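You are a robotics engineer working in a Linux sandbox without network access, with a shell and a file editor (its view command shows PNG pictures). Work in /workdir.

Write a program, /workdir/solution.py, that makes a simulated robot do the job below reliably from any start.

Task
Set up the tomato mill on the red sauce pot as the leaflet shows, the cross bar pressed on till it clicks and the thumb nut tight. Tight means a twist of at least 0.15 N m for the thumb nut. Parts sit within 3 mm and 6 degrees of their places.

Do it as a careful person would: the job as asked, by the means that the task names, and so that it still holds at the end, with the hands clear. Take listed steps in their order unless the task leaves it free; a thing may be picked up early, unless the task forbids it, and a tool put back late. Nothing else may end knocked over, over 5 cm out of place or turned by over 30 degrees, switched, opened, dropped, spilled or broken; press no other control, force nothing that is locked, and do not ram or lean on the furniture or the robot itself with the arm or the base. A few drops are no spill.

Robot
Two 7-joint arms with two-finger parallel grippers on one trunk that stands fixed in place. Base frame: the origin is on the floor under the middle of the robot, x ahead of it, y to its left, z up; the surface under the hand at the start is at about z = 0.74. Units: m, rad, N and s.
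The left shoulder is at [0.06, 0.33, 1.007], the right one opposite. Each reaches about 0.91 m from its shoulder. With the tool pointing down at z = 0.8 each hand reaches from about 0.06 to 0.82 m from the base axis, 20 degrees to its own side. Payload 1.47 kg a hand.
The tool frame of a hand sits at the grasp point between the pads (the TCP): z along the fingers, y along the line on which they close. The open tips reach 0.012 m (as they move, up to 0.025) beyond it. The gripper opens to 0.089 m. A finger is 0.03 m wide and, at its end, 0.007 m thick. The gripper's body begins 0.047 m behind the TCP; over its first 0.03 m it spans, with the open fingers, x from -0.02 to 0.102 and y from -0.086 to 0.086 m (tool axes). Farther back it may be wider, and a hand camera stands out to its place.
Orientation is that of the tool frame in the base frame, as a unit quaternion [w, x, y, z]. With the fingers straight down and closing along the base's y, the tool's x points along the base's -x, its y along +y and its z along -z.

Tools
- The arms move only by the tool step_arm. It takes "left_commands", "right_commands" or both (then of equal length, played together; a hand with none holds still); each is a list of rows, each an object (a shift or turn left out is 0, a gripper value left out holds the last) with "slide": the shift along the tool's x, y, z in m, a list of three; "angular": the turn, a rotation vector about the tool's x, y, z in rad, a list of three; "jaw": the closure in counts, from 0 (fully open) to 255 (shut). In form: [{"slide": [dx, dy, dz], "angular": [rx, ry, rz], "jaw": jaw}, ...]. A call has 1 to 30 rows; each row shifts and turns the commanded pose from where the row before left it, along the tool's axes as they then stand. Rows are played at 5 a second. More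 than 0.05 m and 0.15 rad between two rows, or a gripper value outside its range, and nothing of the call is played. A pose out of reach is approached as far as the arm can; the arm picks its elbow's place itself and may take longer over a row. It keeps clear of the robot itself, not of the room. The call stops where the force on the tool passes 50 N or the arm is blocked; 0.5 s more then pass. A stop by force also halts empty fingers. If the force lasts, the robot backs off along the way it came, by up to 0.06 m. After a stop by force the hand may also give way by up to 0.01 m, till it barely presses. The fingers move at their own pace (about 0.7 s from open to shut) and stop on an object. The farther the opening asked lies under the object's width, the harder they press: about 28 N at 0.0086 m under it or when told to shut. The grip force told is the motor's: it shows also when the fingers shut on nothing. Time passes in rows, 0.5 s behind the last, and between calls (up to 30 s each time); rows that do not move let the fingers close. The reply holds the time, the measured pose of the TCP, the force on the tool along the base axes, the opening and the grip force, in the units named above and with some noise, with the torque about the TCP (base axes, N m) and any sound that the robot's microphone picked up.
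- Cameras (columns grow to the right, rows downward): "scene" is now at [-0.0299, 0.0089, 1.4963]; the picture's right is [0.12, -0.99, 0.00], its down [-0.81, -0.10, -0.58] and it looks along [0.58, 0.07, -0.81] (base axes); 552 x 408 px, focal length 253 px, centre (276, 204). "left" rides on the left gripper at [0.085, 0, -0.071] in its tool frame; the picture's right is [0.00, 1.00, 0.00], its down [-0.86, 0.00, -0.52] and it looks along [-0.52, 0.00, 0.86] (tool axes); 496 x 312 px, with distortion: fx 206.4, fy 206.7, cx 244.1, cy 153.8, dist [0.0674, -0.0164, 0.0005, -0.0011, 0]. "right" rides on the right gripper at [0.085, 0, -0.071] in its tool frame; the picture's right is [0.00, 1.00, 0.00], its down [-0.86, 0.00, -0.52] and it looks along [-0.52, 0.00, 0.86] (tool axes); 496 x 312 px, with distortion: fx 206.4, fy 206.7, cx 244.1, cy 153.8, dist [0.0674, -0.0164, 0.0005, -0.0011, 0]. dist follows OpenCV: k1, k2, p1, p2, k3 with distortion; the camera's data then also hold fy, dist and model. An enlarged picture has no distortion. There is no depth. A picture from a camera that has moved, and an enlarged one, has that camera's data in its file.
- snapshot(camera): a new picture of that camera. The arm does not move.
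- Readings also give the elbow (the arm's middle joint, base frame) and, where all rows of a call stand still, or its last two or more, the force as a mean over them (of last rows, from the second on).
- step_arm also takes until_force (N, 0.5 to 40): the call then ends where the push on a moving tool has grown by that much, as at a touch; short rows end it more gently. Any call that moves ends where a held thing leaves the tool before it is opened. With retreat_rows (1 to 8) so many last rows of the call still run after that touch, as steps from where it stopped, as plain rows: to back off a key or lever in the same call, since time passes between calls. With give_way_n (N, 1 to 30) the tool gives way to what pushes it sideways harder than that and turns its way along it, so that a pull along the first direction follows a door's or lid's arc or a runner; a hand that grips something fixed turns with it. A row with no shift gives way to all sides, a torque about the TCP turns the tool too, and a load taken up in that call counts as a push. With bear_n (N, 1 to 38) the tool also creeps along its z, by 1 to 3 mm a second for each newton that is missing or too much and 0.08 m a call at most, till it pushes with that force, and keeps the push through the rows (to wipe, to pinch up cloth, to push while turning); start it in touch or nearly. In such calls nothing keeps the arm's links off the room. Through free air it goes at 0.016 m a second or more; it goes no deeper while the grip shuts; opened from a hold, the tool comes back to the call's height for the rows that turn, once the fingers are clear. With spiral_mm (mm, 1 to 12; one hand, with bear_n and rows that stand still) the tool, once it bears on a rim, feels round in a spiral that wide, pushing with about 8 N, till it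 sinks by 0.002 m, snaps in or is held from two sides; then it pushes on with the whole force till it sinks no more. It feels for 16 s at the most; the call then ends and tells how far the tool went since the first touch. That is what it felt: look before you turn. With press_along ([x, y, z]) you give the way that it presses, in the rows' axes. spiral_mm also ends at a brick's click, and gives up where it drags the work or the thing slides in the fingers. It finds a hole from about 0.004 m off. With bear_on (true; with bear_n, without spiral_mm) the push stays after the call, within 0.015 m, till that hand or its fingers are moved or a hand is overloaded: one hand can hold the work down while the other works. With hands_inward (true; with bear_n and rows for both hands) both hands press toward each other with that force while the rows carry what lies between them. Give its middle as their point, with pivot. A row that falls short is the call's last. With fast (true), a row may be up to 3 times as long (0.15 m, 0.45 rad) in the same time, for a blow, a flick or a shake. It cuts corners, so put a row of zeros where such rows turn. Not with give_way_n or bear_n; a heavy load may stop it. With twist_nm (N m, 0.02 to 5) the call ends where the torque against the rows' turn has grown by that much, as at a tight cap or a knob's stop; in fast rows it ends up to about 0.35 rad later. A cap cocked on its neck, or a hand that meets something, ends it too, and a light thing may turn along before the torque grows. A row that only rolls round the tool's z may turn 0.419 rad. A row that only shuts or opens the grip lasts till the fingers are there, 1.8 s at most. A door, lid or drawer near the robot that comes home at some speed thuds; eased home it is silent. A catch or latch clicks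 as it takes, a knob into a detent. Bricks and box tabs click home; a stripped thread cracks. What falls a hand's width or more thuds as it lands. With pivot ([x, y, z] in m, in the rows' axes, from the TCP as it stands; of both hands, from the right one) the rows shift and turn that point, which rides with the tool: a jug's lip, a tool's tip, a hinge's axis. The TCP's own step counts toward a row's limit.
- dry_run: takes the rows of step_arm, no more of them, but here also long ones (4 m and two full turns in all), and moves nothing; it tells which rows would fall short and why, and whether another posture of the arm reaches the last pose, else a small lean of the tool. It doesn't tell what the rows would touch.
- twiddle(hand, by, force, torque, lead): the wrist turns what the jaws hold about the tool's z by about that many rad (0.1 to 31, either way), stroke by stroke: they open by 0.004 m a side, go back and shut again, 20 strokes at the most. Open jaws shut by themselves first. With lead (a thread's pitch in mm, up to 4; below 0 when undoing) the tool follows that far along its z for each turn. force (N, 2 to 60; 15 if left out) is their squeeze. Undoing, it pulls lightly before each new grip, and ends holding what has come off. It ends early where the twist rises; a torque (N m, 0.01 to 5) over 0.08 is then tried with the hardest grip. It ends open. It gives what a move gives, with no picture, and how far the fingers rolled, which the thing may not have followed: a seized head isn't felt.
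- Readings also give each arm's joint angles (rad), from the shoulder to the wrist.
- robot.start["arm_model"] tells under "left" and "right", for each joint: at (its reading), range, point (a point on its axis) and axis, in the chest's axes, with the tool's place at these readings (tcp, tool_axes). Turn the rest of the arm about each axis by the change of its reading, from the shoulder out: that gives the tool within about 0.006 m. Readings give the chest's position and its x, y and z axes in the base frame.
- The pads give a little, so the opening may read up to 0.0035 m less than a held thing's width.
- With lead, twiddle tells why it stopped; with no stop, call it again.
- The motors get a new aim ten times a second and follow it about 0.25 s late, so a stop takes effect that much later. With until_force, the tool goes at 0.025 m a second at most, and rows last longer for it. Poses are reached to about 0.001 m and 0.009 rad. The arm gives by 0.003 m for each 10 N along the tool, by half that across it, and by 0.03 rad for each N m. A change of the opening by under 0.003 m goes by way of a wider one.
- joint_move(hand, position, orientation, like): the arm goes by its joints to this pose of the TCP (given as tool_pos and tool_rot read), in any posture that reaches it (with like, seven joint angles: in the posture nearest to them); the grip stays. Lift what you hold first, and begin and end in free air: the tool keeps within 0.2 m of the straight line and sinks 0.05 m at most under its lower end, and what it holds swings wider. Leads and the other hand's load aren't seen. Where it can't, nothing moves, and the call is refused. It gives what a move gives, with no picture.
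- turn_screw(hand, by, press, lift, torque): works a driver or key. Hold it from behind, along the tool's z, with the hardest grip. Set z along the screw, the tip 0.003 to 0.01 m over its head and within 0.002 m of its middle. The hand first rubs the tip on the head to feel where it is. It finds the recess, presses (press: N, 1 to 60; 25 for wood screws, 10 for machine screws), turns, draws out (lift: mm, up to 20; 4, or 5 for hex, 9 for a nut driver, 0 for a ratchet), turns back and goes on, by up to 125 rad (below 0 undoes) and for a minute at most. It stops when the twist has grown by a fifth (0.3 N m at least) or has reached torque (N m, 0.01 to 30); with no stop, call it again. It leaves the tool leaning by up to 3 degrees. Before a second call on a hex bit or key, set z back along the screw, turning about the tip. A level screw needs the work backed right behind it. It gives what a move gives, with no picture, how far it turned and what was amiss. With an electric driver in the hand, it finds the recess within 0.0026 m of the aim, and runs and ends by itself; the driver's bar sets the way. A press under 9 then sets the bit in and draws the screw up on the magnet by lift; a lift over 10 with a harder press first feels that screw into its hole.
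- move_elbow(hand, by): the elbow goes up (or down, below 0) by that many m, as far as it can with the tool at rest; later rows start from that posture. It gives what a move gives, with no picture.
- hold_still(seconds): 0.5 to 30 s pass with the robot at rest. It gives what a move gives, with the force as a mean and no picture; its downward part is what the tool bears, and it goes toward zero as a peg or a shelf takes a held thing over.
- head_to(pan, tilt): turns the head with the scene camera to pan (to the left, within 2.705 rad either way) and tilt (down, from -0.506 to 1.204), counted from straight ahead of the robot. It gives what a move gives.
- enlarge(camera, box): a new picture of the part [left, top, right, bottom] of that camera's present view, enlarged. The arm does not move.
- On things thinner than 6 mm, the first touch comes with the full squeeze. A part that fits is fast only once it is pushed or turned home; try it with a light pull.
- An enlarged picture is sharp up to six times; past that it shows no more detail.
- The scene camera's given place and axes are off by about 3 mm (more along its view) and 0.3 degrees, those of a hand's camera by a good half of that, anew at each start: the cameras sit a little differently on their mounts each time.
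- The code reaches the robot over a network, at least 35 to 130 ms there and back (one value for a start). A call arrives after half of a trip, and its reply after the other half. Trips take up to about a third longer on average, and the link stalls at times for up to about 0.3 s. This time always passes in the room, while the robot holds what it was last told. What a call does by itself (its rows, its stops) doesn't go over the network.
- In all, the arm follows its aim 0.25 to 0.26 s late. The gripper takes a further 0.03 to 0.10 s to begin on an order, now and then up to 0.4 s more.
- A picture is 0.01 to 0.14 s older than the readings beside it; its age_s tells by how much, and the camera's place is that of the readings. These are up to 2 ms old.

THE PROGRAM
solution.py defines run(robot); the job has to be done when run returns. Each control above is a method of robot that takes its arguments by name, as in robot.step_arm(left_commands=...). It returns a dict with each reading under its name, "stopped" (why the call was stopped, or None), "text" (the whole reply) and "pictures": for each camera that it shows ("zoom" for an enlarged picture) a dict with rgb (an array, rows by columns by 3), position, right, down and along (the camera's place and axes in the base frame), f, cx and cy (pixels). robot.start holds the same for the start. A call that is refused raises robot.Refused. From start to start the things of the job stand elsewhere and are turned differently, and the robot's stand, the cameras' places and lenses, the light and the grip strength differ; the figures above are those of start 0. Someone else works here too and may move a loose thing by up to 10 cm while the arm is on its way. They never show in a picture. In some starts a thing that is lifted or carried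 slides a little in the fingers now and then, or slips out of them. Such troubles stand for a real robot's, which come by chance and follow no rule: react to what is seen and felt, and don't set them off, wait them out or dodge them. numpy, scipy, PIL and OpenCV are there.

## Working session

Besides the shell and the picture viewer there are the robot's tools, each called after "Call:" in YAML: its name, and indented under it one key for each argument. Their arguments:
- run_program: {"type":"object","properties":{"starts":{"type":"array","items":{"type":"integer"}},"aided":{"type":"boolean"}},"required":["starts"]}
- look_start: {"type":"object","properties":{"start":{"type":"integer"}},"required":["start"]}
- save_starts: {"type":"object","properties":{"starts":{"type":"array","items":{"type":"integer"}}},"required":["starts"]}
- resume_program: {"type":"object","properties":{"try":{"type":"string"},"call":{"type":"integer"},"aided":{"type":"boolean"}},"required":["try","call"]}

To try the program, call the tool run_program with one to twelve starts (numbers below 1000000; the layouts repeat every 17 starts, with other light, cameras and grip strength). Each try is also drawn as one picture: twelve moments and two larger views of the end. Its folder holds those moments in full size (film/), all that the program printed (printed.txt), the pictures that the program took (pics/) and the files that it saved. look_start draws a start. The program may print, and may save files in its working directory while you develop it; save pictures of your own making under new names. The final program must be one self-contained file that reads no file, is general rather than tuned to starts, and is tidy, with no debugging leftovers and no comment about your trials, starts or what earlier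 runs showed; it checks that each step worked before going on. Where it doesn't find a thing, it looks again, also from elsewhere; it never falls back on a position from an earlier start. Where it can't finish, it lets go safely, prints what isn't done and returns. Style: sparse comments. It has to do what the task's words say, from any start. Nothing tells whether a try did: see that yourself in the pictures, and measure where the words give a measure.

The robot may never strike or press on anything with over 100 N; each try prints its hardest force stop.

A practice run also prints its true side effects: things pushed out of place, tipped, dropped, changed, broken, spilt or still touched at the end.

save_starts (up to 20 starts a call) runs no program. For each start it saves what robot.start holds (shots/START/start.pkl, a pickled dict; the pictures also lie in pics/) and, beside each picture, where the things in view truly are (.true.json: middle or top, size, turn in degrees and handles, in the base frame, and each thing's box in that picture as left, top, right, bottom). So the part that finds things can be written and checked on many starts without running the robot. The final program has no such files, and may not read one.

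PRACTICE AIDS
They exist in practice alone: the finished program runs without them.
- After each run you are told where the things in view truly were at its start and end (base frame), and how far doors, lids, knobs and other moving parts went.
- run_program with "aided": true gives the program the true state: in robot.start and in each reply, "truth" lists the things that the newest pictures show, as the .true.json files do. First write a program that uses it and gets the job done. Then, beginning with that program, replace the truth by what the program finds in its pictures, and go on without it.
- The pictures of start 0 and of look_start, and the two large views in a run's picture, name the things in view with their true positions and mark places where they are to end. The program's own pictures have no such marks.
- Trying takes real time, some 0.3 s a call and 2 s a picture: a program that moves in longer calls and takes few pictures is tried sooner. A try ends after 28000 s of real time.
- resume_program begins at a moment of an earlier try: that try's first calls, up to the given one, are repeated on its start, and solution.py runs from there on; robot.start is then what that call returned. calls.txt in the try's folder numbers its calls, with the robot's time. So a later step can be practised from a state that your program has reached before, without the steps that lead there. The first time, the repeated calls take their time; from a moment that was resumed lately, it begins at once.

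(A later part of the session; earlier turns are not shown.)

View /tmp/a.png

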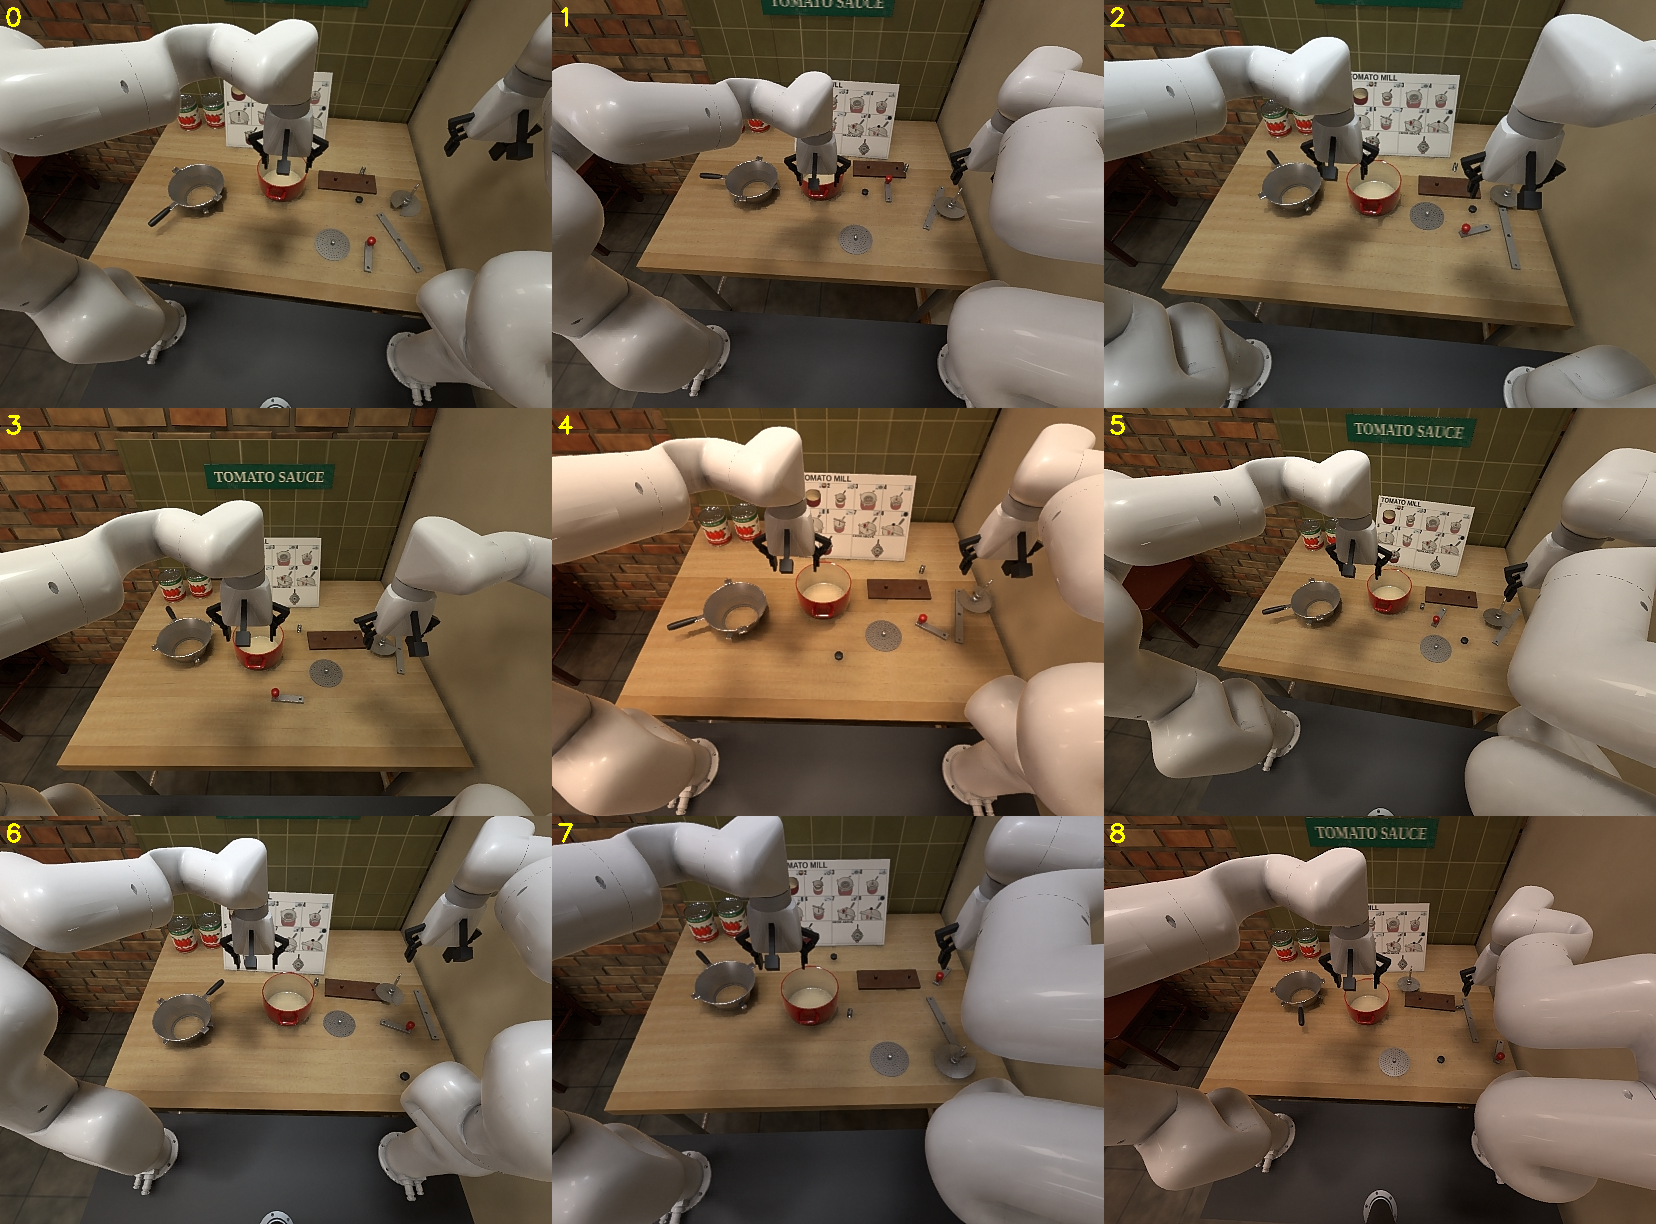

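View /tmp/b.png

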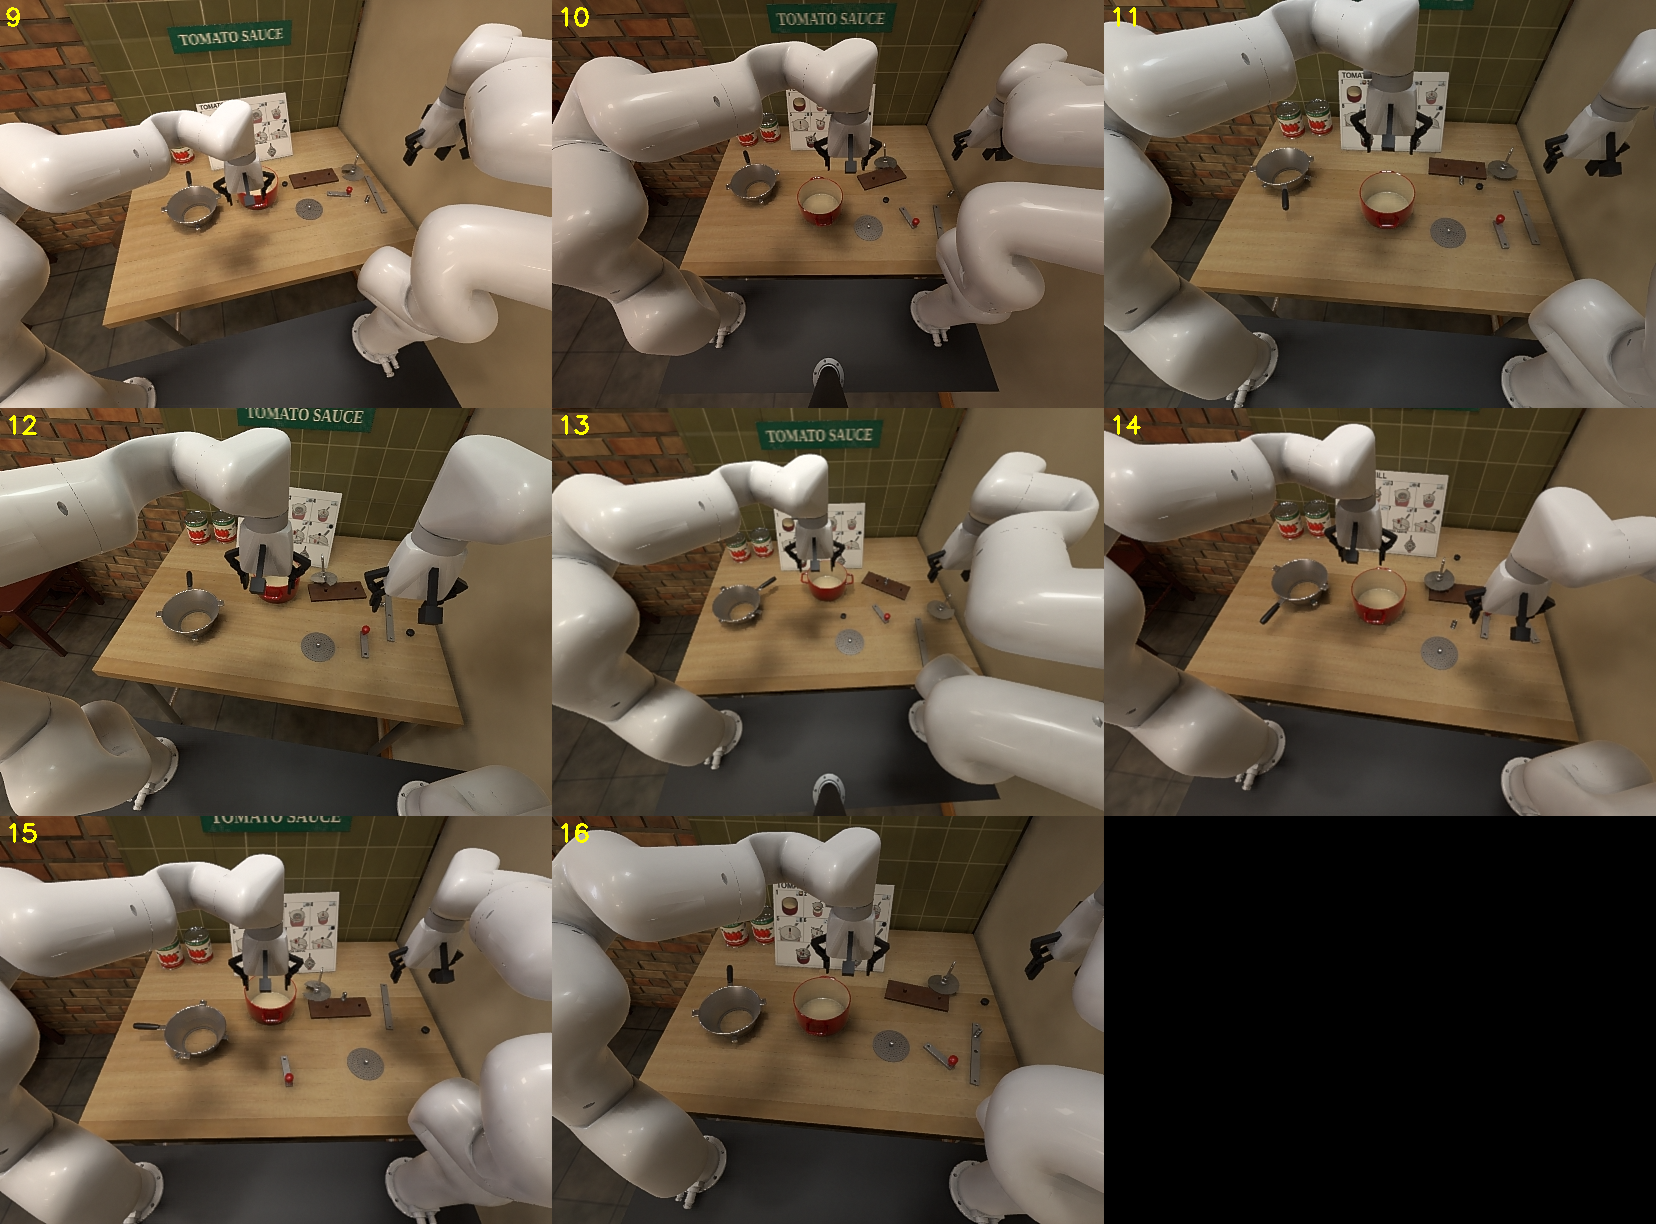

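```bash
cd /workdir; python3 -c "
import json,pickle
allt={}
for i in range(17):
    T={}
    for c in ['scene','left','right']:
        for t in json.load(open(f'shots/{i}/pics/000_{c}.true.json'))['things']: T[t['name']]=t
    allt[i]=T
names=sorted({n for T in allt.values() for n in T})
for n in names:
    print(n)
    for i in range(17):
        t=allt[i].get(n)
        print('  ',i, None if t is None else (t['centre'],t['size'],t['yaw'],t['tilt'],t['foot_top_z'],{k:v for k,v in t.items() if k not in ('name','centre','size','yaw','tilt','foot_top_z','box')}))
for i in range(17):
    d=pickle.load(open(f'shots/{i}/start.pkl','rb'))
    print(i,d['left_tool_pos'],d['left_tool_rot'],d['right_tool_pos'],d['right_tool_rot'],d['head pan, tilt'],d['chest position'],d['pictures']['scene']['f'],d['pictures']['left']['f'],d['pictures']['right']['f'],d['pictures']['scene']['position'])
    print('    ',d['left_joint angles'],d['right_joint angles'])
"
```

```text
coil spring
   0 ([0.693, -0.247, 0.757], [0.017, 0.017, 0.033], 87.0, 0, [0.74, 0.773], {})
   1 ([0.758, -0.272, 0.769], [0.017, 0.017, 0.033], -109.0, 0, [0.752, 0.785], {})
   2 ([0.781, -0.213, 0.757], [0.017, 0.017, 0.033], -88.0, 0, [0.74, 0.773], {})
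   3 ([0.73, -0.092, 0.757], [0.017, 0.017, 0.033], 43.0, 0, [0.74, 0.773], {})
   4 ([0.726, -0.334, 0.757], [0.017, 0.017, 0.033], -17.0, 0, [0.74, 0.773], {})
   5 ([0.603, -0.064, 0.757], [0.017, 0.017, 0.033], -97.0, 0, [0.74, 0.773], {})
   6 ([0.676, -0.145, 0.757], [0.017, 0.017, 0.033], 6.0, 0, [0.74, 0.773], {})
   7 ([0.528, -0.086, 0.757], [0.017, 0.017, 0.033], -158.0, 0, [0.74, 0.773], {})
   8 ([0.585, -0.319, 0.748], [0.017, 0.017, 0.033], 6.0, 90, [0.737, 0.759], {})
   9 ([0.546, -0.56, 0.757], [0.017, 0.017, 0.033], -168.0, 0, [0.74, 0.773], {})
   10 ([0.527, -0.545, 0.757], [0.017, 0.017, 0.033], 64.0, 0, [0.74, 0.773], {})
   11 ([0.703, -0.241, 0.748], [0.017, 0.017, 0.033], 86.0, 90, [0.736, 0.76], {})
   12 ([0.698, -0.289, 0.748], [0.017, 0.017, 0.033], -1.0, 90, [0.737, 0.759], {})
   13 ([0.657, -0.312, 0.769], [0.017, 0.017, 0.033], -106.0, 0, [0.752, 0.785], {})
   14 ([0.494, -0.165, 0.757], [0.017, 0.017, 0.033], -54.0, 0, [0.74, 0.773], {})
   15 ([0.666, -0.266, 0.769], [0.017, 0.017, 0.033], -134.0, 0, [0.752, 0.785], {})
   16 ([0.495, -0.42, 0.765], [0.017, 0.017, 0.033], 32.0, 0, [0.748, 0.781], {})
cross bar
   0 ([0.402, -0.346, 0.744], [0.226, 0.024, 0.008], 26.0, 0, [0.74, 0.748], {})
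   1 ([0.578, -0.361, 0.744], [0.226, 0.024, 0.008], -26.0, 0, [0.74, 0.748], {})
   2 ([0.49, -0.361, 0.744], [0.226, 0.024, 0.008], 0.0, 0, [0.74, 0.748], {})
   3 ([0.632, -0.466, 0.744], [0.226, 0.024, 0.008], -16.0, 0, [0.74, 0.748], {})
   4 ([0.527, -0.424, 0.744], [0.226, 0.024, 0.008], -14.0, 0, [0.74, 0.748], {})
   5 ([0.568, -0.406, 0.744], [0.226, 0.024, 0.008], -33.0, 0, [0.74, 0.748], {})
   6 ([0.537, -0.542, 0.744], [0.226, 0.024, 0.008], 179.0, 0, [0.74, 0.748], {})
   7 ([0.487, -0.386, 0.744], [0.226, 0.024, 0.008], 10.0, 0, [0.74, 0.748], {})
   8 ([0.527, -0.352, 0.744], [0.226, 0.024, 0.008], 1.0, 0, [0.74, 0.748], {})
   9 ([0.579, -0.619, 0.744], [0.226, 0.024, 0.008], -9.0, 0, [0.74, 0.748], {})
   10 ([0.359, -0.451, 0.744], [0.226, 0.024, 0.008], 171.0, 0, [0.74, 0.748], {})
   11 ([0.558, -0.444, 0.744], [0.226, 0.024, 0.008], 2.0, 0, [0.74, 0.748], {})
   12 ([0.646, -0.32, 0.744], [0.226, 0.024, 0.008], -4.0, 0, [0.74, 0.748], {})
   13 ([0.345, -0.396, 0.744], [0.226, 0.024, 0.008], -9.0, 0, [0.74, 0.748], {})
   14 ([0.575, -0.398, 0.744], [0.226, 0.024, 0.008], -164.0, 0, [0.74, 0.748], {})
   15 ([0.64, -0.426, 0.744], [0.226, 0.024, 0.008], -10.0, 0, [0.74, 0.748], {})
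   16 ([0.436, -0.408, 0.744], [0.226, 0.024, 0.008], -14.0, 0, [0.74, 0.748], {})
drying board
   0 None
   1 None
   2 None
   3 ([0.678, -0.233, 0.754], [0.22, 0.09, 0.028], -88.0, 0, [0.74, 0.768], {})
   4 ([0.635, -0.235, 0.754], [0.22, 0.09, 0.028], -90.0, 0, [0.74, 0.768], {})
   5 None
   6 ([0.649, -0.289, 0.754], [0.22, 0.09, 0.028], -96.0, 0, [0.74, 0.768], {})
   7 ([0.685, -0.235, 0.754], [0.22, 0.09, 0.028], -90.0, 0, [0.74, 0.768], {})
   8 ([0.619, -0.192, 0.754], [0.22, 0.09, 0.028], -95.0, 0, [0.74, 0.768], {})
   9 None
   10 ([0.635, -0.258, 0.754], [0.22, 0.09, 0.028], -71.0, 0, [0.74, 0.768], {})
   11 None
   12 None
   13 ([0.654, -0.313, 0.754], [0.22, 0.09, 0.028], -123.0, 0, [0.74, 0.768], {})
   14 ([0.641, -0.191, 0.754], [0.22, 0.09, 0.028], -90.0, 0, [0.74, 0.768], {})
   15 ([0.63, -0.245, 0.754], [0.22, 0.09, 0.028], -88.0, 0, [0.74, 0.768], {})
   16 ([0.654, -0.25, 0.754], [0.22, 0.09, 0.028], -101.0, 0, [0.74, 0.768], {})
mill bowl
   0 ([0.451, 0.381, 0.788], [0.226, 0.301, 0.097], 61.0, 0, [0.74, 0.837], {})
   1 ([0.619, 0.381, 0.788], [0.226, 0.301, 0.097], -3.0, 0, [0.74, 0.837], {})
   2 ([0.629, 0.387, 0.788], [0.226, 0.301, 0.097], -48.0, 0, [0.74, 0.837], {})
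   3 ([0.673, 0.363, 0.788], [0.226, 0.301, 0.097], -55.0, 0, [0.74, 0.837], {})
   4 ([0.474, 0.352, 0.788], [0.226, 0.301, 0.097], 25.0, 0, [0.74, 0.837], {})
   5 ([0.503, 0.406, 0.788], [0.226, 0.301, 0.097], 28.0, 0, [0.74, 0.837], {})
   6 ([0.503, 0.296, 0.788], [0.226, 0.301, 0.097], -123.0, 0, [0.74, 0.837], {})
   7 ([0.661, 0.352, 0.788], [0.226, 0.301, 0.097], -50.0, 0, [0.74, 0.837], {})
   8 ([0.568, 0.362, 0.788], [0.226, 0.301, 0.097], 107.0, 0, [0.74, 0.837], {})
   9 ([0.691, 0.161, 0.788], [0.226, 0.301, 0.097], -84.0, 0, [0.74, 0.837], {})
   10 ([0.608, 0.337, 0.788], [0.226, 0.301, 0.097], -67.0, 0, [0.74, 0.837], {})
   11 ([0.615, 0.402, 0.788], [0.226, 0.301, 0.097], 109.0, 0, [0.74, 0.837], {})
   12 ([0.557, 0.397, 0.788], [0.226, 0.301, 0.097], -67.0, 0, [0.74, 0.837], {})
   13 ([0.562, 0.317, 0.788], [0.226, 0.301, 0.097], -136.0, 0, [0.74, 0.837], {})
   14 ([0.525, 0.388, 0.788], [0.226, 0.301, 0.097], 72.0, 0, [0.74, 0.837], {})
   15 ([0.495, 0.297, 0.788], [0.226, 0.301, 0.097], -5.0, 0, [0.74, 0.837], {})
   16 ([0.533, 0.378, 0.788], [0.226, 0.301, 0.097], -72.0, 0, [0.74, 0.837], {})
mill crank
   0 ([0.332, -0.242, 0.765], [0.104, 0.026, 0.05], -6.0, 0, [0.74, 0.79], {})
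   1 ([0.643, -0.192, 0.765], [0.104, 0.026, 0.05], -1.0, 0, [0.74, 0.79], {})
   2 ([0.5, -0.256, 0.765], [0.104, 0.026, 0.05], 111.0, 0, [0.74, 0.79], {})
   3 ([0.424, -0.035, 0.765], [0.104, 0.026, 0.05], 85.0, 0, [0.74, 0.79], {})
   4 ([0.464, -0.32, 0.765], [0.104, 0.026, 0.05], 56.0, 0, [0.74, 0.79], {})
   5 ([0.565, -0.135, 0.765], [0.104, 0.026, 0.05], 155.0, 0, [0.74, 0.79], {})
   6 ([0.476, -0.414, 0.765], [0.104, 0.026, 0.05], -113.0, 0, [0.74, 0.79], {})
   7 ([0.697, -0.436, 0.765], [0.104, 0.026, 0.05], 138.0, 0, [0.74, 0.79], {})
   8 ([0.376, -0.43, 0.765], [0.104, 0.026, 0.05], 156.0, 0, [0.74, 0.79], {})
   9 ([0.61, -0.458, 0.765], [0.104, 0.026, 0.05], -108.0, 0, [0.74, 0.79], {})
   10 ([0.411, -0.334, 0.765], [0.104, 0.026, 0.05], -161.0, 0, [0.74, 0.79], {})
   11 ([0.474, -0.343, 0.765], [0.104, 0.026, 0.05], 6.0, 0, [0.74, 0.79], {})
   12 ([0.505, -0.22, 0.765], [0.104, 0.026, 0.05], 0.0, 0, [0.74, 0.79], {})
   13 ([0.486, -0.255, 0.765], [0.104, 0.026, 0.05], -158.0, 0, [0.74, 0.79], {})
   14 ([0.513, -0.272, 0.765], [0.104, 0.026, 0.05], -10.0, 0, [0.74, 0.79], {})
   15 ([0.372, -0.04, 0.765], [0.104, 0.026, 0.05], -173.0, 0, [0.74, 0.79], {})
   16 ([0.411, -0.292, 0.765], [0.104, 0.026, 0.05], -136.0, 0, [0.74, 0.79], {})
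mill paddle
   0 ([0.557, -0.391, 0.8], [0.11, 0.11, 0.12], 154.0, 0, [0.74, 0.86], {})
   1 ([0.573, -0.414, 0.8], [0.11, 0.11, 0.12], -94.0, 0, [0.74, 0.86], {})
   2 ([0.654, -0.38, 0.8], [0.11, 0.11, 0.12], -128.0, 0, [0.74, 0.86], {})
   3 ([0.648, -0.401, 0.8], [0.11, 0.11, 0.12], -93.0, 0, [0.74, 0.86], {})
   4 ([0.582, -0.494, 0.801], [0.11, 0.11, 0.12], 22.0, 6, [0.734, 0.868], {})
   5 ([0.598, -0.362, 0.801], [0.11, 0.11, 0.12], -143.0, 8, [0.734, 0.869], {})
   6 ([0.625, -0.427, 0.8], [0.11, 0.11, 0.12], -166.0, 0, [0.74, 0.86], {})
   7 ([0.344, -0.374, 0.801], [0.11, 0.11, 0.12], -60.0, 8, [0.732, 0.87], {})
   8 ([0.714, -0.102, 0.8], [0.11, 0.11, 0.12], -87.0, 0, [0.74, 0.86], {})
   9 ([0.724, -0.577, 0.8], [0.11, 0.11, 0.12], 94.0, 0, [0.74, 0.86], {})
   10 ([0.731, -0.277, 0.801], [0.11, 0.11, 0.12], -147.0, 17, [0.724, 0.878], {})
   11 ([0.773, -0.405, 0.8], [0.11, 0.11, 0.12], -79.0, 0, [0.74, 0.86], {})
   12 ([0.814, -0.062, 0.801], [0.11, 0.11, 0.12], -151.0, 17, [0.724, 0.879], {})
   13 ([0.493, -0.52, 0.8], [0.11, 0.11, 0.12], -80.0, 0, [0.74, 0.86], {})
   14 ([0.685, -0.115, 0.812], [0.11, 0.11, 0.12], -2.0, 1, [0.751, 0.874], {})
   15 ([0.716, -0.175, 0.801], [0.11, 0.11, 0.12], 93.0, 8, [0.731, 0.872], {})
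   16 ([0.714, -0.351, 0.801], [0.11, 0.11, 0.12], -6.0, 3, [0.737, 0.864], {})
sauce pot
   0 ([0.592, 0.064, 0.79], [0.249, 0.18, 0.1], -6.0, 0, [0.74, 0.84], {})
   1 ([0.664, 0.075, 0.79], [0.249, 0.18, 0.1], -1.0, 0, [0.74, 0.84], {})
   2 ([0.61, 0.08, 0.79], [0.249, 0.18, 0.1], 0.0, 0, [0.74, 0.84], {})
   3 ([0.616, 0.065, 0.79], [0.249, 0.18, 0.1], -3.0, 0, [0.74, 0.84], {})
   4 ([0.579, 0.031, 0.79], [0.249, 0.18, 0.1], 1.0, 0, [0.74, 0.84], {})
   5 ([0.63, 0.08, 0.79], [0.249, 0.18, 0.1], -7.0, 0, [0.74, 0.84], {})
   6 ([0.554, -0.028, 0.79], [0.249, 0.18, 0.1], -1.0, 0, [0.74, 0.84], {})
   7 ([0.571, 0.041, 0.79], [0.249, 0.18, 0.1], -4.0, 0, [0.74, 0.84], {})
   8 ([0.56, 0.08, 0.79], [0.249, 0.18, 0.1], 0.0, 0, [0.74, 0.84], {})
   9 ([0.686, -0.107, 0.79], [0.249, 0.18, 0.1], -5.0, 0, [0.74, 0.84], {})
   10 ([0.459, 0.029, 0.79], [0.249, 0.18, 0.1], -171.0, 0, [0.74, 0.84], {})
   11 ([0.548, 0.032, 0.79], [0.249, 0.18, 0.1], -176.0, 0, [0.74, 0.84], {})
   12 ([0.725, 0.113, 0.79], [0.249, 0.18, 0.1], 180.0, 0, [0.74, 0.84], {})
   13 ([0.65, -0.028, 0.79], [0.249, 0.18, 0.1], -95.0, 0, [0.74, 0.84], {})
   14 ([0.548, 0.092, 0.79], [0.249, 0.18, 0.1], 0.0, 0, [0.74, 0.84], {})
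   15 ([0.635, 0.008, 0.79], [0.249, 0.18, 0.1], 4.0, 0, [0.74, 0.84], {})
   16 ([0.533, 0.078, 0.79], [0.249, 0.18, 0.1], -4.0, 0, [0.74, 0.84], {})
sieve disc
   0 ([0.363, -0.13, 0.751], [0.116, 0.116, 0.022], 104.0, 0, [0.74, 0.762], {})
   1 ([0.422, -0.063, 0.751], [0.116, 0.116, 0.022], 69.0, 0, [0.74, 0.762], {})
   2 ([0.551, -0.104, 0.751], [0.116, 0.116, 0.022], 21.0, 0, [0.74, 0.762], {})
   3 ([0.528, -0.174, 0.751], [0.116, 0.116, 0.022], 13.0, 0, [0.74, 0.762], {})
   4 ([0.442, -0.164, 0.751], [0.116, 0.116, 0.022], -44.0, 0, [0.74, 0.762], {})
   5 ([0.421, -0.124, 0.751], [0.116, 0.116, 0.022], 177.0, 0, [0.74, 0.762], {})
   6 ([0.489, -0.217, 0.751], [0.116, 0.116, 0.022], -33.0, 0, [0.74, 0.762], {})
   7 ([0.367, -0.194, 0.751], [0.116, 0.116, 0.022], 66.0, 0, [0.74, 0.762], {})
   8 ([0.321, -0.035, 0.751], [0.116, 0.116, 0.022], 87.0, 0, [0.74, 0.762], {})
   9 ([0.564, -0.305, 0.751], [0.116, 0.116, 0.022], -16.0, 0, [0.74, 0.762], {})
   10 ([0.368, -0.165, 0.751], [0.116, 0.116, 0.022], 103.0, 0, [0.74, 0.762], {})
   11 ([0.471, -0.175, 0.751], [0.116, 0.116, 0.022], 63.0, 0, [0.74, 0.762], {})
   12 ([0.475, -0.065, 0.751], [0.116, 0.116, 0.022], -133.0, 0, [0.74, 0.762], {})
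   13 ([0.359, -0.106, 0.751], [0.116, 0.116, 0.022], -16.0, 0, [0.74, 0.762], {})
   14 ([0.392, -0.121, 0.751], [0.116, 0.116, 0.022], 72.0, 0, [0.74, 0.762], {})
   15 ([0.397, -0.293, 0.751], [0.116, 0.116, 0.022], 76.0, 0, [0.74, 0.762], {})
   16 ([0.438, -0.149, 0.751], [0.116, 0.116, 0.022], 51.0, 0, [0.74, 0.762], {})
thumb nut
   0 ([0.551, -0.226, 0.75], [0.026, 0.026, 0.019], 13.0, 0, [0.74, 0.759], {})
   1 ([0.629, -0.101, 0.75], [0.026, 0.026, 0.019], -59.0, 0, [0.74, 0.759], {})
   2 ([0.585, -0.258, 0.75], [0.026, 0.026, 0.019], 55.0, 0, [0.74, 0.759], {})
   3 ([0.783, -0.338, 0.75], [0.026, 0.026, 0.019], -44.0, 0, [0.74, 0.759], {})
   4 ([0.36, -0.021, 0.75], [0.026, 0.026, 0.019], -124.0, 0, [0.74, 0.759], {})
   5 ([0.465, -0.229, 0.75], [0.026, 0.026, 0.019], -76.0, 0, [0.74, 0.759], {})
   6 ([0.286, -0.394, 0.75], [0.026, 0.026, 0.019], 163.0, 0, [0.74, 0.759], {})
   7 ([0.805, -0.044, 0.75], [0.026, 0.026, 0.019], -125.0, 0, [0.74, 0.759], {})
   8 ([0.331, -0.206, 0.75], [0.026, 0.026, 0.019], -146.0, 0, [0.74, 0.759], {})
   9 ([0.724, -0.241, 0.75], [0.026, 0.026, 0.019], -67.0, 0, [0.74, 0.759], {})
   10 ([0.497, -0.255, 0.75], [0.026, 0.026, 0.019], -174.0, 0, [0.74, 0.759], {})
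   11 ([0.675, -0.303, 0.75], [0.026, 0.026, 0.019], 163.0, 0, [0.74, 0.759], {})
   12 ([0.574, -0.38, 0.75], [0.026, 0.026, 0.019], -8.0, 0, [0.74, 0.759], {})
   13 ([0.478, -0.091, 0.75], [0.026, 0.026, 0.019], -143.0, 0, [0.74, 0.759], {})
   14 ([0.829, -0.189, 0.75], [0.026, 0.026, 0.019], -72.0, 0, [0.74, 0.759], {})
   15 ([0.518, -0.525, 0.75], [0.026, 0.026, 0.019], 156.0, 0, [0.74, 0.759], {})
   16 ([0.639, -0.481, 0.75], [0.026, 0.026, 0.019], 21.0, 0, [0.74, 0.759], {})
tomato mill leaflet
   0 None
   1 None
   2 None
   3 None
   4 None
   5 None
   6 ([0.839, 0.022, 0.873], [0.42, 0.193, 0.265], -93.0, 0, [0.74, 1.005], {})
   7 None
   8 None
   9 None
   10 None
   11 None
   12 None
   13 None
   14 None
   15 None
   16 None
0 [0.3903, 0.035, 1.0679] [0.0, 0.0, 1.0, 0.0] [0.4391, -0.3712, 1.1108] [0.0, 0.0, 1.0, 0.0] [0.122, 0.951] [-0.0001, -0.0001, 1.0068] 253.3 206.4 206.4 [-0.0299  0.0089  1.4963]
     [0.574, -0.127, 0.145, 1.888, 0.019, 1.377, -2.428] [-1.089, -0.473, 0.738, 1.937, 0.311, 1.566, 2.731]
1 [0.4587, 0.0618, 0.9891] [0.0, 0.0, 1.0, 0.0] [0.4226, -0.3266, 1.0559] [0.0, 0.0, 1.0, 0.0] [0.058, 0.906] [-0.0001, -0.0001, 1.0071] 252.2 206.4 206.4 [-0.0269  0.0044  1.4996]
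     [0.497, 0.023, 0.096, 1.951, -0.002, 1.168, -2.548] [-1.126, -0.679, 0.829, 2.145, 0.482, 1.503, 2.684]
2 [0.4431, 0.134, 1.0334] [0.0, 0.0, 1.0, 0.0] [0.344, -0.1875, 1.1058] [0.0, 0.0, 1.0, 0.0] [0.089, 0.89] [0.0, -0.0001, 1.0069] 280.9 206.4 206.4 [-0.0262  0.0067  1.5009]
     [0.915, -0.18, -0.405, 2.026, -0.073, 1.281, -2.606] [0.37, -0.532, 0.068, 2.133, 0.035, 1.539, -2.714]
3 [0.3869, 0.0601, 1.0882] [0.0, 0.0, 1.0, 0.0] [0.3849, -0.2572, 1.0641] [0.0, 0.0, 1.0, 0.0] [0.005, 0.73] [-0.0, -0.0001, 1.007] 262.5 206.4 206.4 [-1.8200e-02  5.0000e-04  1.5136e+00]
     [0.576, -0.185, 0.101, 1.89, 0.019, 1.435, -2.468] [0.75, -0.552, -0.4, 2.224, -0.208, 1.435, -2.709]
4 [0.4536, 0.0917, 1.0343] [0.0, 0.0, 1.0, 0.0] [0.4391, -0.3503, 1.046] [0.0, 0.0, 1.0, 0.0] [0.028, 0.93] [0.0, -0.0001, 1.007] 276.8 206.4 206.4 [-0.0282  0.0021  1.4977]
     [0.501, -0.063, 0.042, 1.92, 0.003, 1.286, -2.599] [-1.004, -0.501, 0.761, 2.14, 0.344, 1.391, 2.77]
5 [0.4402, 0.1429, 1.0654] [0.0, 0.0, 1.0, 0.0] [0.3734, -0.2735, 1.1068] [0.0, 0.0, 1.0, 0.0] [0.162, 0.911] [0.0001, -0.0002, 1.007] 231.1 206.4 206.4 [-0.0281  0.0121  1.4992]
     [0.801, -0.199, -0.309, 1.96, -0.061, 1.372, -2.632] [-1.052, -0.864, 0.719, 2.087, 0.534, 1.749, 2.71]
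6 [0.4877, 0.0658, 1.0306] [0.0, 0.0, 1.0, 0.0] [0.4768, -0.3744, 1.0699] [0.0, 0.0, 1.0, 0.0] [0.019, 0.967] [0.0, -0.0002, 1.007] 253.9 206.4 206.4 [-0.0285  0.0015  1.4926]
     [0.218, 0.086, 0.351, 1.763, -0.031, 1.299, -2.566] [-1.063, -0.318, 0.815, 1.957, 0.232, 1.412, 2.831]
7 [0.454, 0.0902, 1.0509] [0.0, 0.0, 1.0, 0.0] [0.4091, -0.3006, 1.088] [0.0, 0.0, 1.0, 0.0] [-0.023, 0.953] [-0.0001, -0.0, 1.007] 283.2 206.4 206.4 [-0.0295 -0.0017  1.4962]
     [0.503, -0.063, 0.042, 1.871, 0.003, 1.335, -2.597] [-1.119, -0.747, 0.799, 2.075, 0.51, 1.63, 2.702]
8 [0.3834, 0.0799, 1.0854] [0.0, 0.0, 1.0, 0.0] [0.4334, -0.2838, 1.0108] [0.0, 0.0, 1.0, 0.0] [0.037, 0.942] [-0.0001, -0.0001, 1.0068] 220.5 206.4 206.4 [-0.029   0.0028  1.4969]
     [0.695, -0.236, -0.031, 1.948, -0.007, 1.429, -2.477] [-1.087, -0.684, 0.949, 2.222, 0.548, 1.393, 2.77]
9 [0.4605, -0.0463, 0.989] [0.0, 0.0, 1.0, 0.0] [0.3731, -0.5209, 1.1173] [0.0, 0.0, 1.0, 0.0] [-0.237, 0.853] [-0.0001, -0.0001, 1.0071] 236.0 206.4 206.4 [-0.0262 -0.0184  1.5036]
     [0.681, 0.257, 0.084, 1.656, -0.023, 1.23, -2.372] [-1.038, -0.396, 0.377, 1.967, 0.143, 1.546, 2.45]
10 [0.3882, -0.0521, 1.0799] [0.0, 0.0, 1.0, 0.0] [0.4585, -0.4479, 1.0464] [0.0, 0.0, 1.0, 0.0] [-0.002, 0.967] [-0.0001, 0.0, 1.0072] 210.1 206.4 206.4 [-3.0300e-02 -1.0000e-04  1.4951e+00]
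     [0.789, 0.089, 0.077, 1.613, -0.007, 1.44, -2.276] [-1.417, -0.414, 0.946, 2.028, 0.339, 1.377, 2.56]
11 [0.4623, 0.0238, 1.0961] [0.0, 0.0, 1.0, 0.0] [0.476, -0.4019, 1.0472] [0.0, 0.0, 1.0, 0.0] [0.079, 0.901] [-0.0, 0.0, 1.0069] 270.3 206.4 206.4 [-0.0268  0.0059  1.5   ]
     [0.443, 0.105, 0.223, 1.55, -0.023, 1.491, -2.473] [-1.033, -0.278, 0.759, 2.012, 0.195, 1.339, 2.801]
12 [0.3827, 0.0842, 1.1021] [0.0, 0.0, 1.0, 0.0] [0.3458, -0.1842, 1.1166] [0.0, 0.0, 1.0, 0.0] [0.154, 0.878] [-0.0001, -0.0001, 1.0071] 264.2 206.4 206.4 [-0.0262  0.0117  1.5017]
     [0.661, -0.241, -0.009, 1.906, -0.002, 1.477, -2.489] [0.37, -0.515, 0.072, 2.089, 0.035, 1.566, -2.709]
13 [0.4626, 0.0127, 1.0547] [0.001, 0.0, 1.0, 0.0] [0.3759, -0.3581, 1.0788] [0.0, 0.0, 1.0, 0.0] [-0.049, 0.948] [0.0, -0.0002, 1.0071] 208.6 206.4 206.4 [-0.0293 -0.0036  1.4965]
     [0.461, 0.117, 0.222, 1.653, -0.026, 1.374, -2.454] [-0.984, -0.721, 0.604, 2.203, 0.384, 1.566, 2.632]
14 [0.4746, 0.1236, 1.0345] [0.0, 0.0, 1.0, 0.0] [0.338, -0.1976, 1.018] [0.0, 0.0, 1.0, 0.0] [0.141, 0.935] [-0.0001, -0.0001, 1.007] 269.5 206.4 206.4 [-0.0291  0.0104  1.4975]
     [0.393, -0.054, 0.068, 1.908, 0.003, 1.288, -2.683] [0.36, -0.588, 0.066, 2.424, 0.038, 1.306, -2.735]
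15 [0.4628, 0.0141, 1.0337] [0.0, 0.0, 1.0, 0.0] [0.4812, -0.3594, 1.0347] [0.0, 0.0, 1.0, 0.0] [-0.021, 0.897] [0.0, 0.0001, 1.007] 270.0 206.4 206.4 [-2.6400e-02 -1.5000e-03  1.5002e+00]
     [0.436, 0.113, 0.244, 1.716, -0.028, 1.314, -2.456] [-1.122, -0.339, 0.915, 2.042, 0.276, 1.321, 2.836]
16 [0.4629, 0.0049, 1.0383] [0.0, 0.0, 1.0, 0.0] [0.4063, -0.4061, 1.1103] [0.0, 0.0, 1.0, 0.0] [0.091, 0.944] [-0.0001, -0.0, 1.0071] 278.4 206.4 206.4 [-0.0293  0.0066  1.4968]
     [0.426, 0.136, 0.274, 1.677, -0.038, 1.333, -2.435] [-1.232, -0.6, 0.705, 2.007, 0.375, 1.611, 2.539]
```

```bash
mkdir -p /workdir/dev; cd /workdir; cat > dev/base.py <<'EOF'
import numpy as np, cv2, pickle
from scipy.spatial.transform import Rotation as Rot

def q2R(q): return Rot.from_quat([q[1],q[2],q[3],q[0]]).as_matrix()
def R2q(R):
    q=Rot.from_matrix(R).as_quat(); return [float(q[3]),float(q[0]),float(q[1]),float(q[2])]
def Rz(a): return Rot.from_rotvec([0,0,a]).as_matrix()
def Ry(a): return Rot.from_rotvec([0,a,0]).as_matrix()
def Rx(a): return Rot.from_rotvec([a,0,0]).as_matrix()
DOWN=np.diag([-1.,1.,-1.])
def down(yaw=0.,pitch=0.): return Rz(yaw)@DOWN@Ry(pitch)

class B:
    def __init__(s,robot):
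        s.r=robot; s.last=robot.start; s.n=0
    def pose(s,h): return np.array(s.last[h+'_tool_pos']),q2R(s.last[h+'_tool_rot'])
    def rows(s,p0,R0,p1,R1,step=0.04,ang=0.14):
        rv=Rot.from_matrix(R0.T@R1).as_rotvec(); d=np.array(p1)-p0
        n=max(1,int(np.ceil(max(np.linalg.norm(d)/step,np.linalg.norm(rv)/ang))))
        out=[];R=R0
        for i in range(n):
            out.append({'slide':(R.T@d/n).tolist(),'angular':(rv/n).tolist()}); R=R@Rot.from_rotvec(rv/n).as_matrix()
        return out
    def step(s,h,rows,**k):
        s.last=s.r.step_arm(**{h+'_commands':rows},**k); return s.last
    def go(s,h,p,R=None,jaw=None,step=0.04,**k):
        p0,R0=s.pose(h)
        if R is None: R=R0
        rows=s.rows(p0,R0,p,R,step)
        if jaw is not None: rows[0]['jaw']=jaw
        for i in range(0,len(rows),30):
            o=s.step(h,rows[i:i+30],**k)
            if o['stopped']: print('STOP',o['stopped']); break
        return o
    def save(s,name,o):
        pickle.dump(o,open(name+'.pkl','wb'))
EOF
cat dev/base.py > solution.py; cat >> solution.py <<'EOF'
def run(robot):
    b=B(robot)
    o=b.go('left',[0.35,0.5,1.1]); print(o['text']); print(o.keys(), o['pictures'].keys())
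    o=robot.snapshot(camera='scene'); print(o['text']); print(o.keys())
    o=robot.enlarge(camera='scene',box=[220,60,340,150]); print(o['text']); print({k:(v if k!='rgb' else v.shape) for k,v in o['pictures']['zoom'].items()})
    o=robot.enlarge(camera='scene',box=[140,150,240,230]); print({k:(v if k!='rgb' else v.shape) for k,v in o['pictures']['zoom'].items()})
    o=robot.enlarge(camera='scene',box=[300,150,440,280]); print({k:(v if k!='rgb' else v.shape) for k,v in o['pictures']['zoom'].items()})
    o=b.go('left',[0.55,0.08,1.05],down(0,-0.5)); print(o['text'])
    o=robot.snapshot(camera='left')
    o=robot.enlarge(camera='left',box=[100,40,400,280]); print({k:(v if k!='rgb' else v.shape) for k,v in o['pictures']['zoom'].items()})
    o=b.go('left',[0.55,0.08,1.05],down(0,0.6)); print(o['text'])
    o=robot.snapshot(camera='left')
EOF
```

```text
(no output)
```

Call:
run_program:
  starts: [0]
  aided: true

```text
start 0: the program ran to its end; ended at 8 s after 10 calls; force stops 0; side effects: none; picture: runs/002_start0/film.png
truly, at the start (base frame, m): sauce pot middle [0.592, 0.064, 0.79], turned -6.0 degrees; mill bowl middle [0.451, 0.381, 0.788], turned 61.0 degrees; sieve disc middle [0.363, -0.13, 0.751], turned 104.0 degrees; mill paddle middle [0.557, -0.391, 0.8], turned 154.0 degrees; coil spring middle [0.693, -0.247, 0.757], turned 87.0 degrees; mill crank middle [0.332, -0.242, 0.765], turned -6.0 degrees; cross bar middle [0.402, -0.346, 0.744], turned 26.0 degrees; thumb nut middle [0.551, -0.226, 0.75], turned 13.0 degrees
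truly, at the end (base frame, m): sauce pot middle [0.592, 0.064, 0.79], turned -6.0 degrees; mill bowl middle [0.451, 0.381, 0.788], turned 61.0 degrees; sieve disc middle [0.363, -0.13, 0.751], turned 104.0 degrees; mill paddle middle [0.557, -0.391, 0.8], turned 154.0 degrees; coil spring middle [0.693, -0.247, 0.757], turned 87.0 degrees; mill crank middle [0.332, -0.242, 0.765], turned -6.0 degrees; cross bar middle [0.402, -0.346, 0.744], turned 26.0 degrees; thumb nut middle [0.551, -0.226, 0.75], turned 13.0 degrees; tomato mill leaflet middle [0.881, 0.122, 0.873], turned -87.0 degrees; drying board middle [0.635, -0.185, 0.754], turned -90.0 degrees
925e-01,  1.000e-04]), 'down': array([-0.8078, -0.0995, -0.581 ]), 'along': array([ 0.5766,  0.071 , -0.8139]), 'f': 1291.8, 'cx': 714.6, 'cy': 275.4, 'age_s': 0.109, 'rgb': (408, 552, 3)}
{'position': array([-0.0299,  0.0089,  1.4963]), 'right': array([ 0.1222, -0.9925,  0.    ]), 'down': array([-0.8078, -0.0994, -0.581 ]), 'along': array([ 0.5767,  0.071 , -0.8139]), 'f': 794.9, 'cx': -19.0, 'cy': 169.5, 'age_s': 0.092, 'rgb': (408, 552, 3)}
t: 6.1
left_tool_pos: [0.5503, 0.0806, 1.0475]
left_tool_rot: [0.246, -0.001, 0.969, 0.003]
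left_wrist_force: [0.0, -0.6, 0.8]
left_wrist_torque: [-0.01, 0.05, 0.02]
left_finger_gap: 0.0889
left_grasp_force: 0.0
left_joint angles: [1.445, -0.093, -0.867, 2.03, -0.476, 0.798, -2.304]
left_elbow: [0.1002, 0.3281, 1.3025]
right_tool_pos: [0.439, -0.3711, 1.1108]
right_tool_rot: [0.0, 0.0, 1.0, 0.0]
right_wrist_force: [0.0, 0.0, -0.1]
right_wrist_torque: [-0.02, -0.02, -0.03]
right_finger_gap: 0.0888
right_grasp_force: 0.1
right_joint angles: [-1.089, -0.473, 0.738, 1.937, 0.311, 1.566, 2.731]
right_elbow: [0.0459, -0.2233, 1.2852]
left joints allow a turn about the tool's z of: [0.698, -5.411]
chest position: [-0.0001, -0.0, 1.0068]
chest axes: [[1.0, 0.0, 0.0], [0.0, 1.0, -0.0001], [0.0, 0.0001, 1.0]]
head pan, tilt: [0.122, 0.951]
{'position': array([0.4428, 0.08  , 1.0684]), 'right': array([-0.0029,  1.    ,  0.0055]), 'down': array([ 0.5049, -0.0033,  0.8632]), 'along': array([ 0.8632,  0.0054, -0.5049]), 'f': 273.8, 'cx': 240.3, 'cy': 148.1, 'age_s': 0.092, 'rgb': (312, 496, 3)}
t: 8.4
left_tool_pos: [0.55, 0.0797, 1.0513]
left_tool_rot: [-0.218, 0.002, 0.976, 0.001]
left_wrist_force: [0.2, -0.2, 0.2]
left_wrist_torque: [-0.05, -0.02, 0.02]
left_finger_gap: 0.0889
left_grasp_force: 0.0
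left_joint angles: [0.515, 0.948, -0.621, 0.396, 0.667, 2.278, -2.793]
left_elbow: [0.3039, 0.229, 1.1417]
left hand out of reach, approached as far as the arm can: row 8 (row 8: the arm is stretched; short by 0.001 m and 0.122 rad)
right_tool_pos: [0.4392, -0.3711, 1.1108]
right_tool_rot: [0.0, 0.0, 1.0, 0.0]
right_wrist_force: [0.2, -0.5, -0.4]
right_wrist_torque: [0.03, 0.02, -0.03]
right_finger_gap: 0.0888
right_grasp_force: 0.0
right_joint angles: [-1.087, -0.473, 0.738, 1.937, 0.311, 1.566, 2.733]
right_elbow: [0.0459, -0.2233, 1.2852]
left joints allow a turn about the tool's z of: [0.349, -5.934]
chest position: [0.0, -0.0, 1.0068]
chest axes: [[1.0, 0.0, 0.0], [0.0, 1.0, 0.0], [0.0, 0.0, 1.0]]
head pan, tilt: [0.122, 0.951]
```

```bash
cd /workdir; ls -R runs/002_start0; cat runs/002_start0/calls.txt; head -c 3000 runs/002_start0/printed.txt
```

```text
runs/002_start0:
calls.txt
film
film.png
pics
printed.txt
solution.py

runs/002_start0/film:
00_0s.png
01_0s.png
02_3s.png
03_3s.png
04_3s.png
05_3s.png
06_8s.png
07_8s.png
08_8s.png
09_8s.png
10_8s.png
11_8s.png

runs/002_start0/pics:
000_left.json
000_left.png
000_right.json
000_right.png
000_scene.json
000_scene.png
002_scene.json
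002_scene.png
003_zoom.json
003_zoom.png
004_zoom.json
004_zoom.png
005_zoom.json
005_zoom.png
007_left.json
007_left.png
008_zoom.json
008_zoom.png
011_left.json
011_left.png
1 3.0 s step_arm
2 3.0 s snapshot
3 3.1 s enlarge
4 3.1 s enlarge
5 3.2 s enlarge
6 6.1 s step_arm
7 6.2 s snapshot
8 6.2 s enlarge
9 8.4 s step_arm
10 8.4 s snapshot
t: 3.0
left_tool_pos: [0.3487, 0.5011, 1.0992]
left_tool_rot: [0.001, 0.0, 1.0, -0.003]
left_wrist_force: [0.5, -1.1, -0.9]
left_wrist_torque: [0.05, -0.02, -0.02]
left_finger_gap: 0.0889
left_grasp_force: 0.0
left_joint angles: [0.888, -0.956, -0.806, 2.053, -0.646, 1.806, -2.971]
left_elbow: [-0.0478, 0.5246, 1.2049]
right_tool_pos: [0.4391, -0.3714, 1.1107]
right_tool_rot: [0.0, 0.0, 1.0, 0.0]
right_wrist_force: [-0.5, -0.6, 0.3]
right_wrist_torque: [-0.01, 0.0, 0.02]
right_finger_gap: 0.0888
right_grasp_force: 0.1
right_joint angles: [-1.089, -0.473, 0.738, 1.937, 0.311, 1.566, 2.733]
right_elbow: [0.0443, -0.2253, 1.2869]
left joints allow a turn about the tool's z of: [0.698, -6.283]
chest position: [-0.0001, -0.0002, 1.0068]
chest axes: [[1.0, 0.0, 0.0], [0.0, 1.0, 0.0001], [0.0, -0.0001, 1.0]]
head pan, tilt: [0.122, 0.951]
dict_keys(['stopped', 'text', 't', 'left_tool_pos', 'left_tool_rot', 'left_wrist_force', 'left_wrist_torque', 'left_finger_gap', 'left_grasp_force', 'left_joint angles', 'left_elbow', 'right_tool_pos', 'right_tool_rot', 'right_wrist_force', 'right_wrist_torque', 'right_finger_gap', 'right_grasp_force', 'right_joint angles', 'right_elbow', "left joints allow a turn about the tool's z of", 'chest position', 'chest axes', 'head pan, tilt', 'truth', 'pictures']) dict_keys([])
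taken
dict_keys(['stopped', 'text', 'taken', 'truth', 'pictures'])
4.53 times; it has an f, cx and cy of its own
{'position': array([-0.0299,  0.0091,  1.4963]), 'right': array([ 1.222e-01, -9.925e-01,  1.000e-04]), 'down': array([-0.8078, -0.0995, -0.581 ]), 'along': array([ 0.5767,  0.0709, -0.8139]), 'f': 1148.2, 'cx': 257.9, 'cy': 652.8, 'age_s': 0.092, 'rgb': (408, 552, 3)}
{'position': array([-0.0299,  0.009 ,  1.4963]), 'right': array([ 1.222e-01, -9.925e-01,  1.000e-04]), 'down': array([-0.8078, -0.0995, -0.581 ]), 'along': array([ 0.5766,  0.071 , -0.8139]), 'f': 1291.8, 'cx': 714.6, 'cy': 275.4, 'age_s': 0.109, 'rgb': (408, 552, 3)}
{'position': array([-0.0299,  0.0089,  1.4963]), 'right': array([ 0.1222, -0.9925,  0.    ]), 'down': array([-0.8078, -0.0994, -0.581 ]), 'along': array([ 0.5767,  0.071 , -0.8139]), 'f': 794.9, 'cx': -19.0, 'cy': 169.5, 'age_s': 0.092, 'rgb': (408, 552, 3)}
t: 6.1
left_tool_pos: [0.5503, 0.0806, 1.0475]
left_tool_rot: [0.246, -0.001, 0.969, 0.003]
left_wrist_force: [0.0, -0.6, 0.8]
left_wrist_torque: [-0.01, 0.05, 0.02]
left_finger_gap: 0.0889
left_grasp_force: 0.0
left_joint angles: [1.445, -0.093, -0.867, 2.03, -0.476, 0.798, -2.304]
left_elbow: [0.1002, 0.3281, 1.3025]
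right_tool_pos: [0.439, -0.3711, 1.1108]
right_tool_rot: [0.0, 0.0, 1.0, 0.0]
right_wrist_force: [0.0, 0.0, -0.1]
right_wrist_torque: [-0.02, -0.02, -0.03]
right_finger_gap: 0.0888
right_grasp_force: 0.1
right_joint angles: [-1.089, -0.473, 0.738, 1.937, 0.311, 1.566, 2.731]
right_elbow: [0.0459, -0.2233, 1.2852]
left joints allow a turn about the tool's z of: [0.698, -5.411]
chest position: [-0.0001, -0.0, 1.0068]
chest axes: [[1.0, 0.0, 0.0],
```

```bash
cd /workdir; cat > dev/mont.py <<'EOF'
import sys,cv2,numpy as np
# usage: mont.py out cols scale files...
out=sys.argv[1]; cols=int(sys.argv[2]); sc=float(sys.argv[3]); fs=sys.argv[4:]
ims=[]
for f in fs:
    im=cv2.imread(f)
    im=cv2.resize(im,None,fx=sc,fy=sc,interpolation=cv2.INTER_CUBIC if sc>1 else cv2.INTER_AREA)
    cv2.putText(im,f.split('/')[-1][:-4],(4,14),0,0.45,(0,255,255),1)
    ims.append(im)
H=max(i.shape[0] for i in ims);W=max(i.shape[1] for i in ims)
ims=[cv2.copyMakeBorder(i,0,H-i.shape[0]+2,0,W-i.shape[1]+2,0) for i in ims]
while len(ims)%cols: ims.append(np.zeros_like(ims[0]))
cv2.imwrite(out,np.vstack([np.hstack(ims[i:i+cols]) for i in range(0,len(ims),cols)]))
EOF
P=runs/002_start0/pics; python3 dev/mont.py /tmp/a.png 2 1.5 $P/003_zoom.png $P/004_zoom.png $P/005_zoom.png $P/008_zoom.png
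```

```text
(no output)
```

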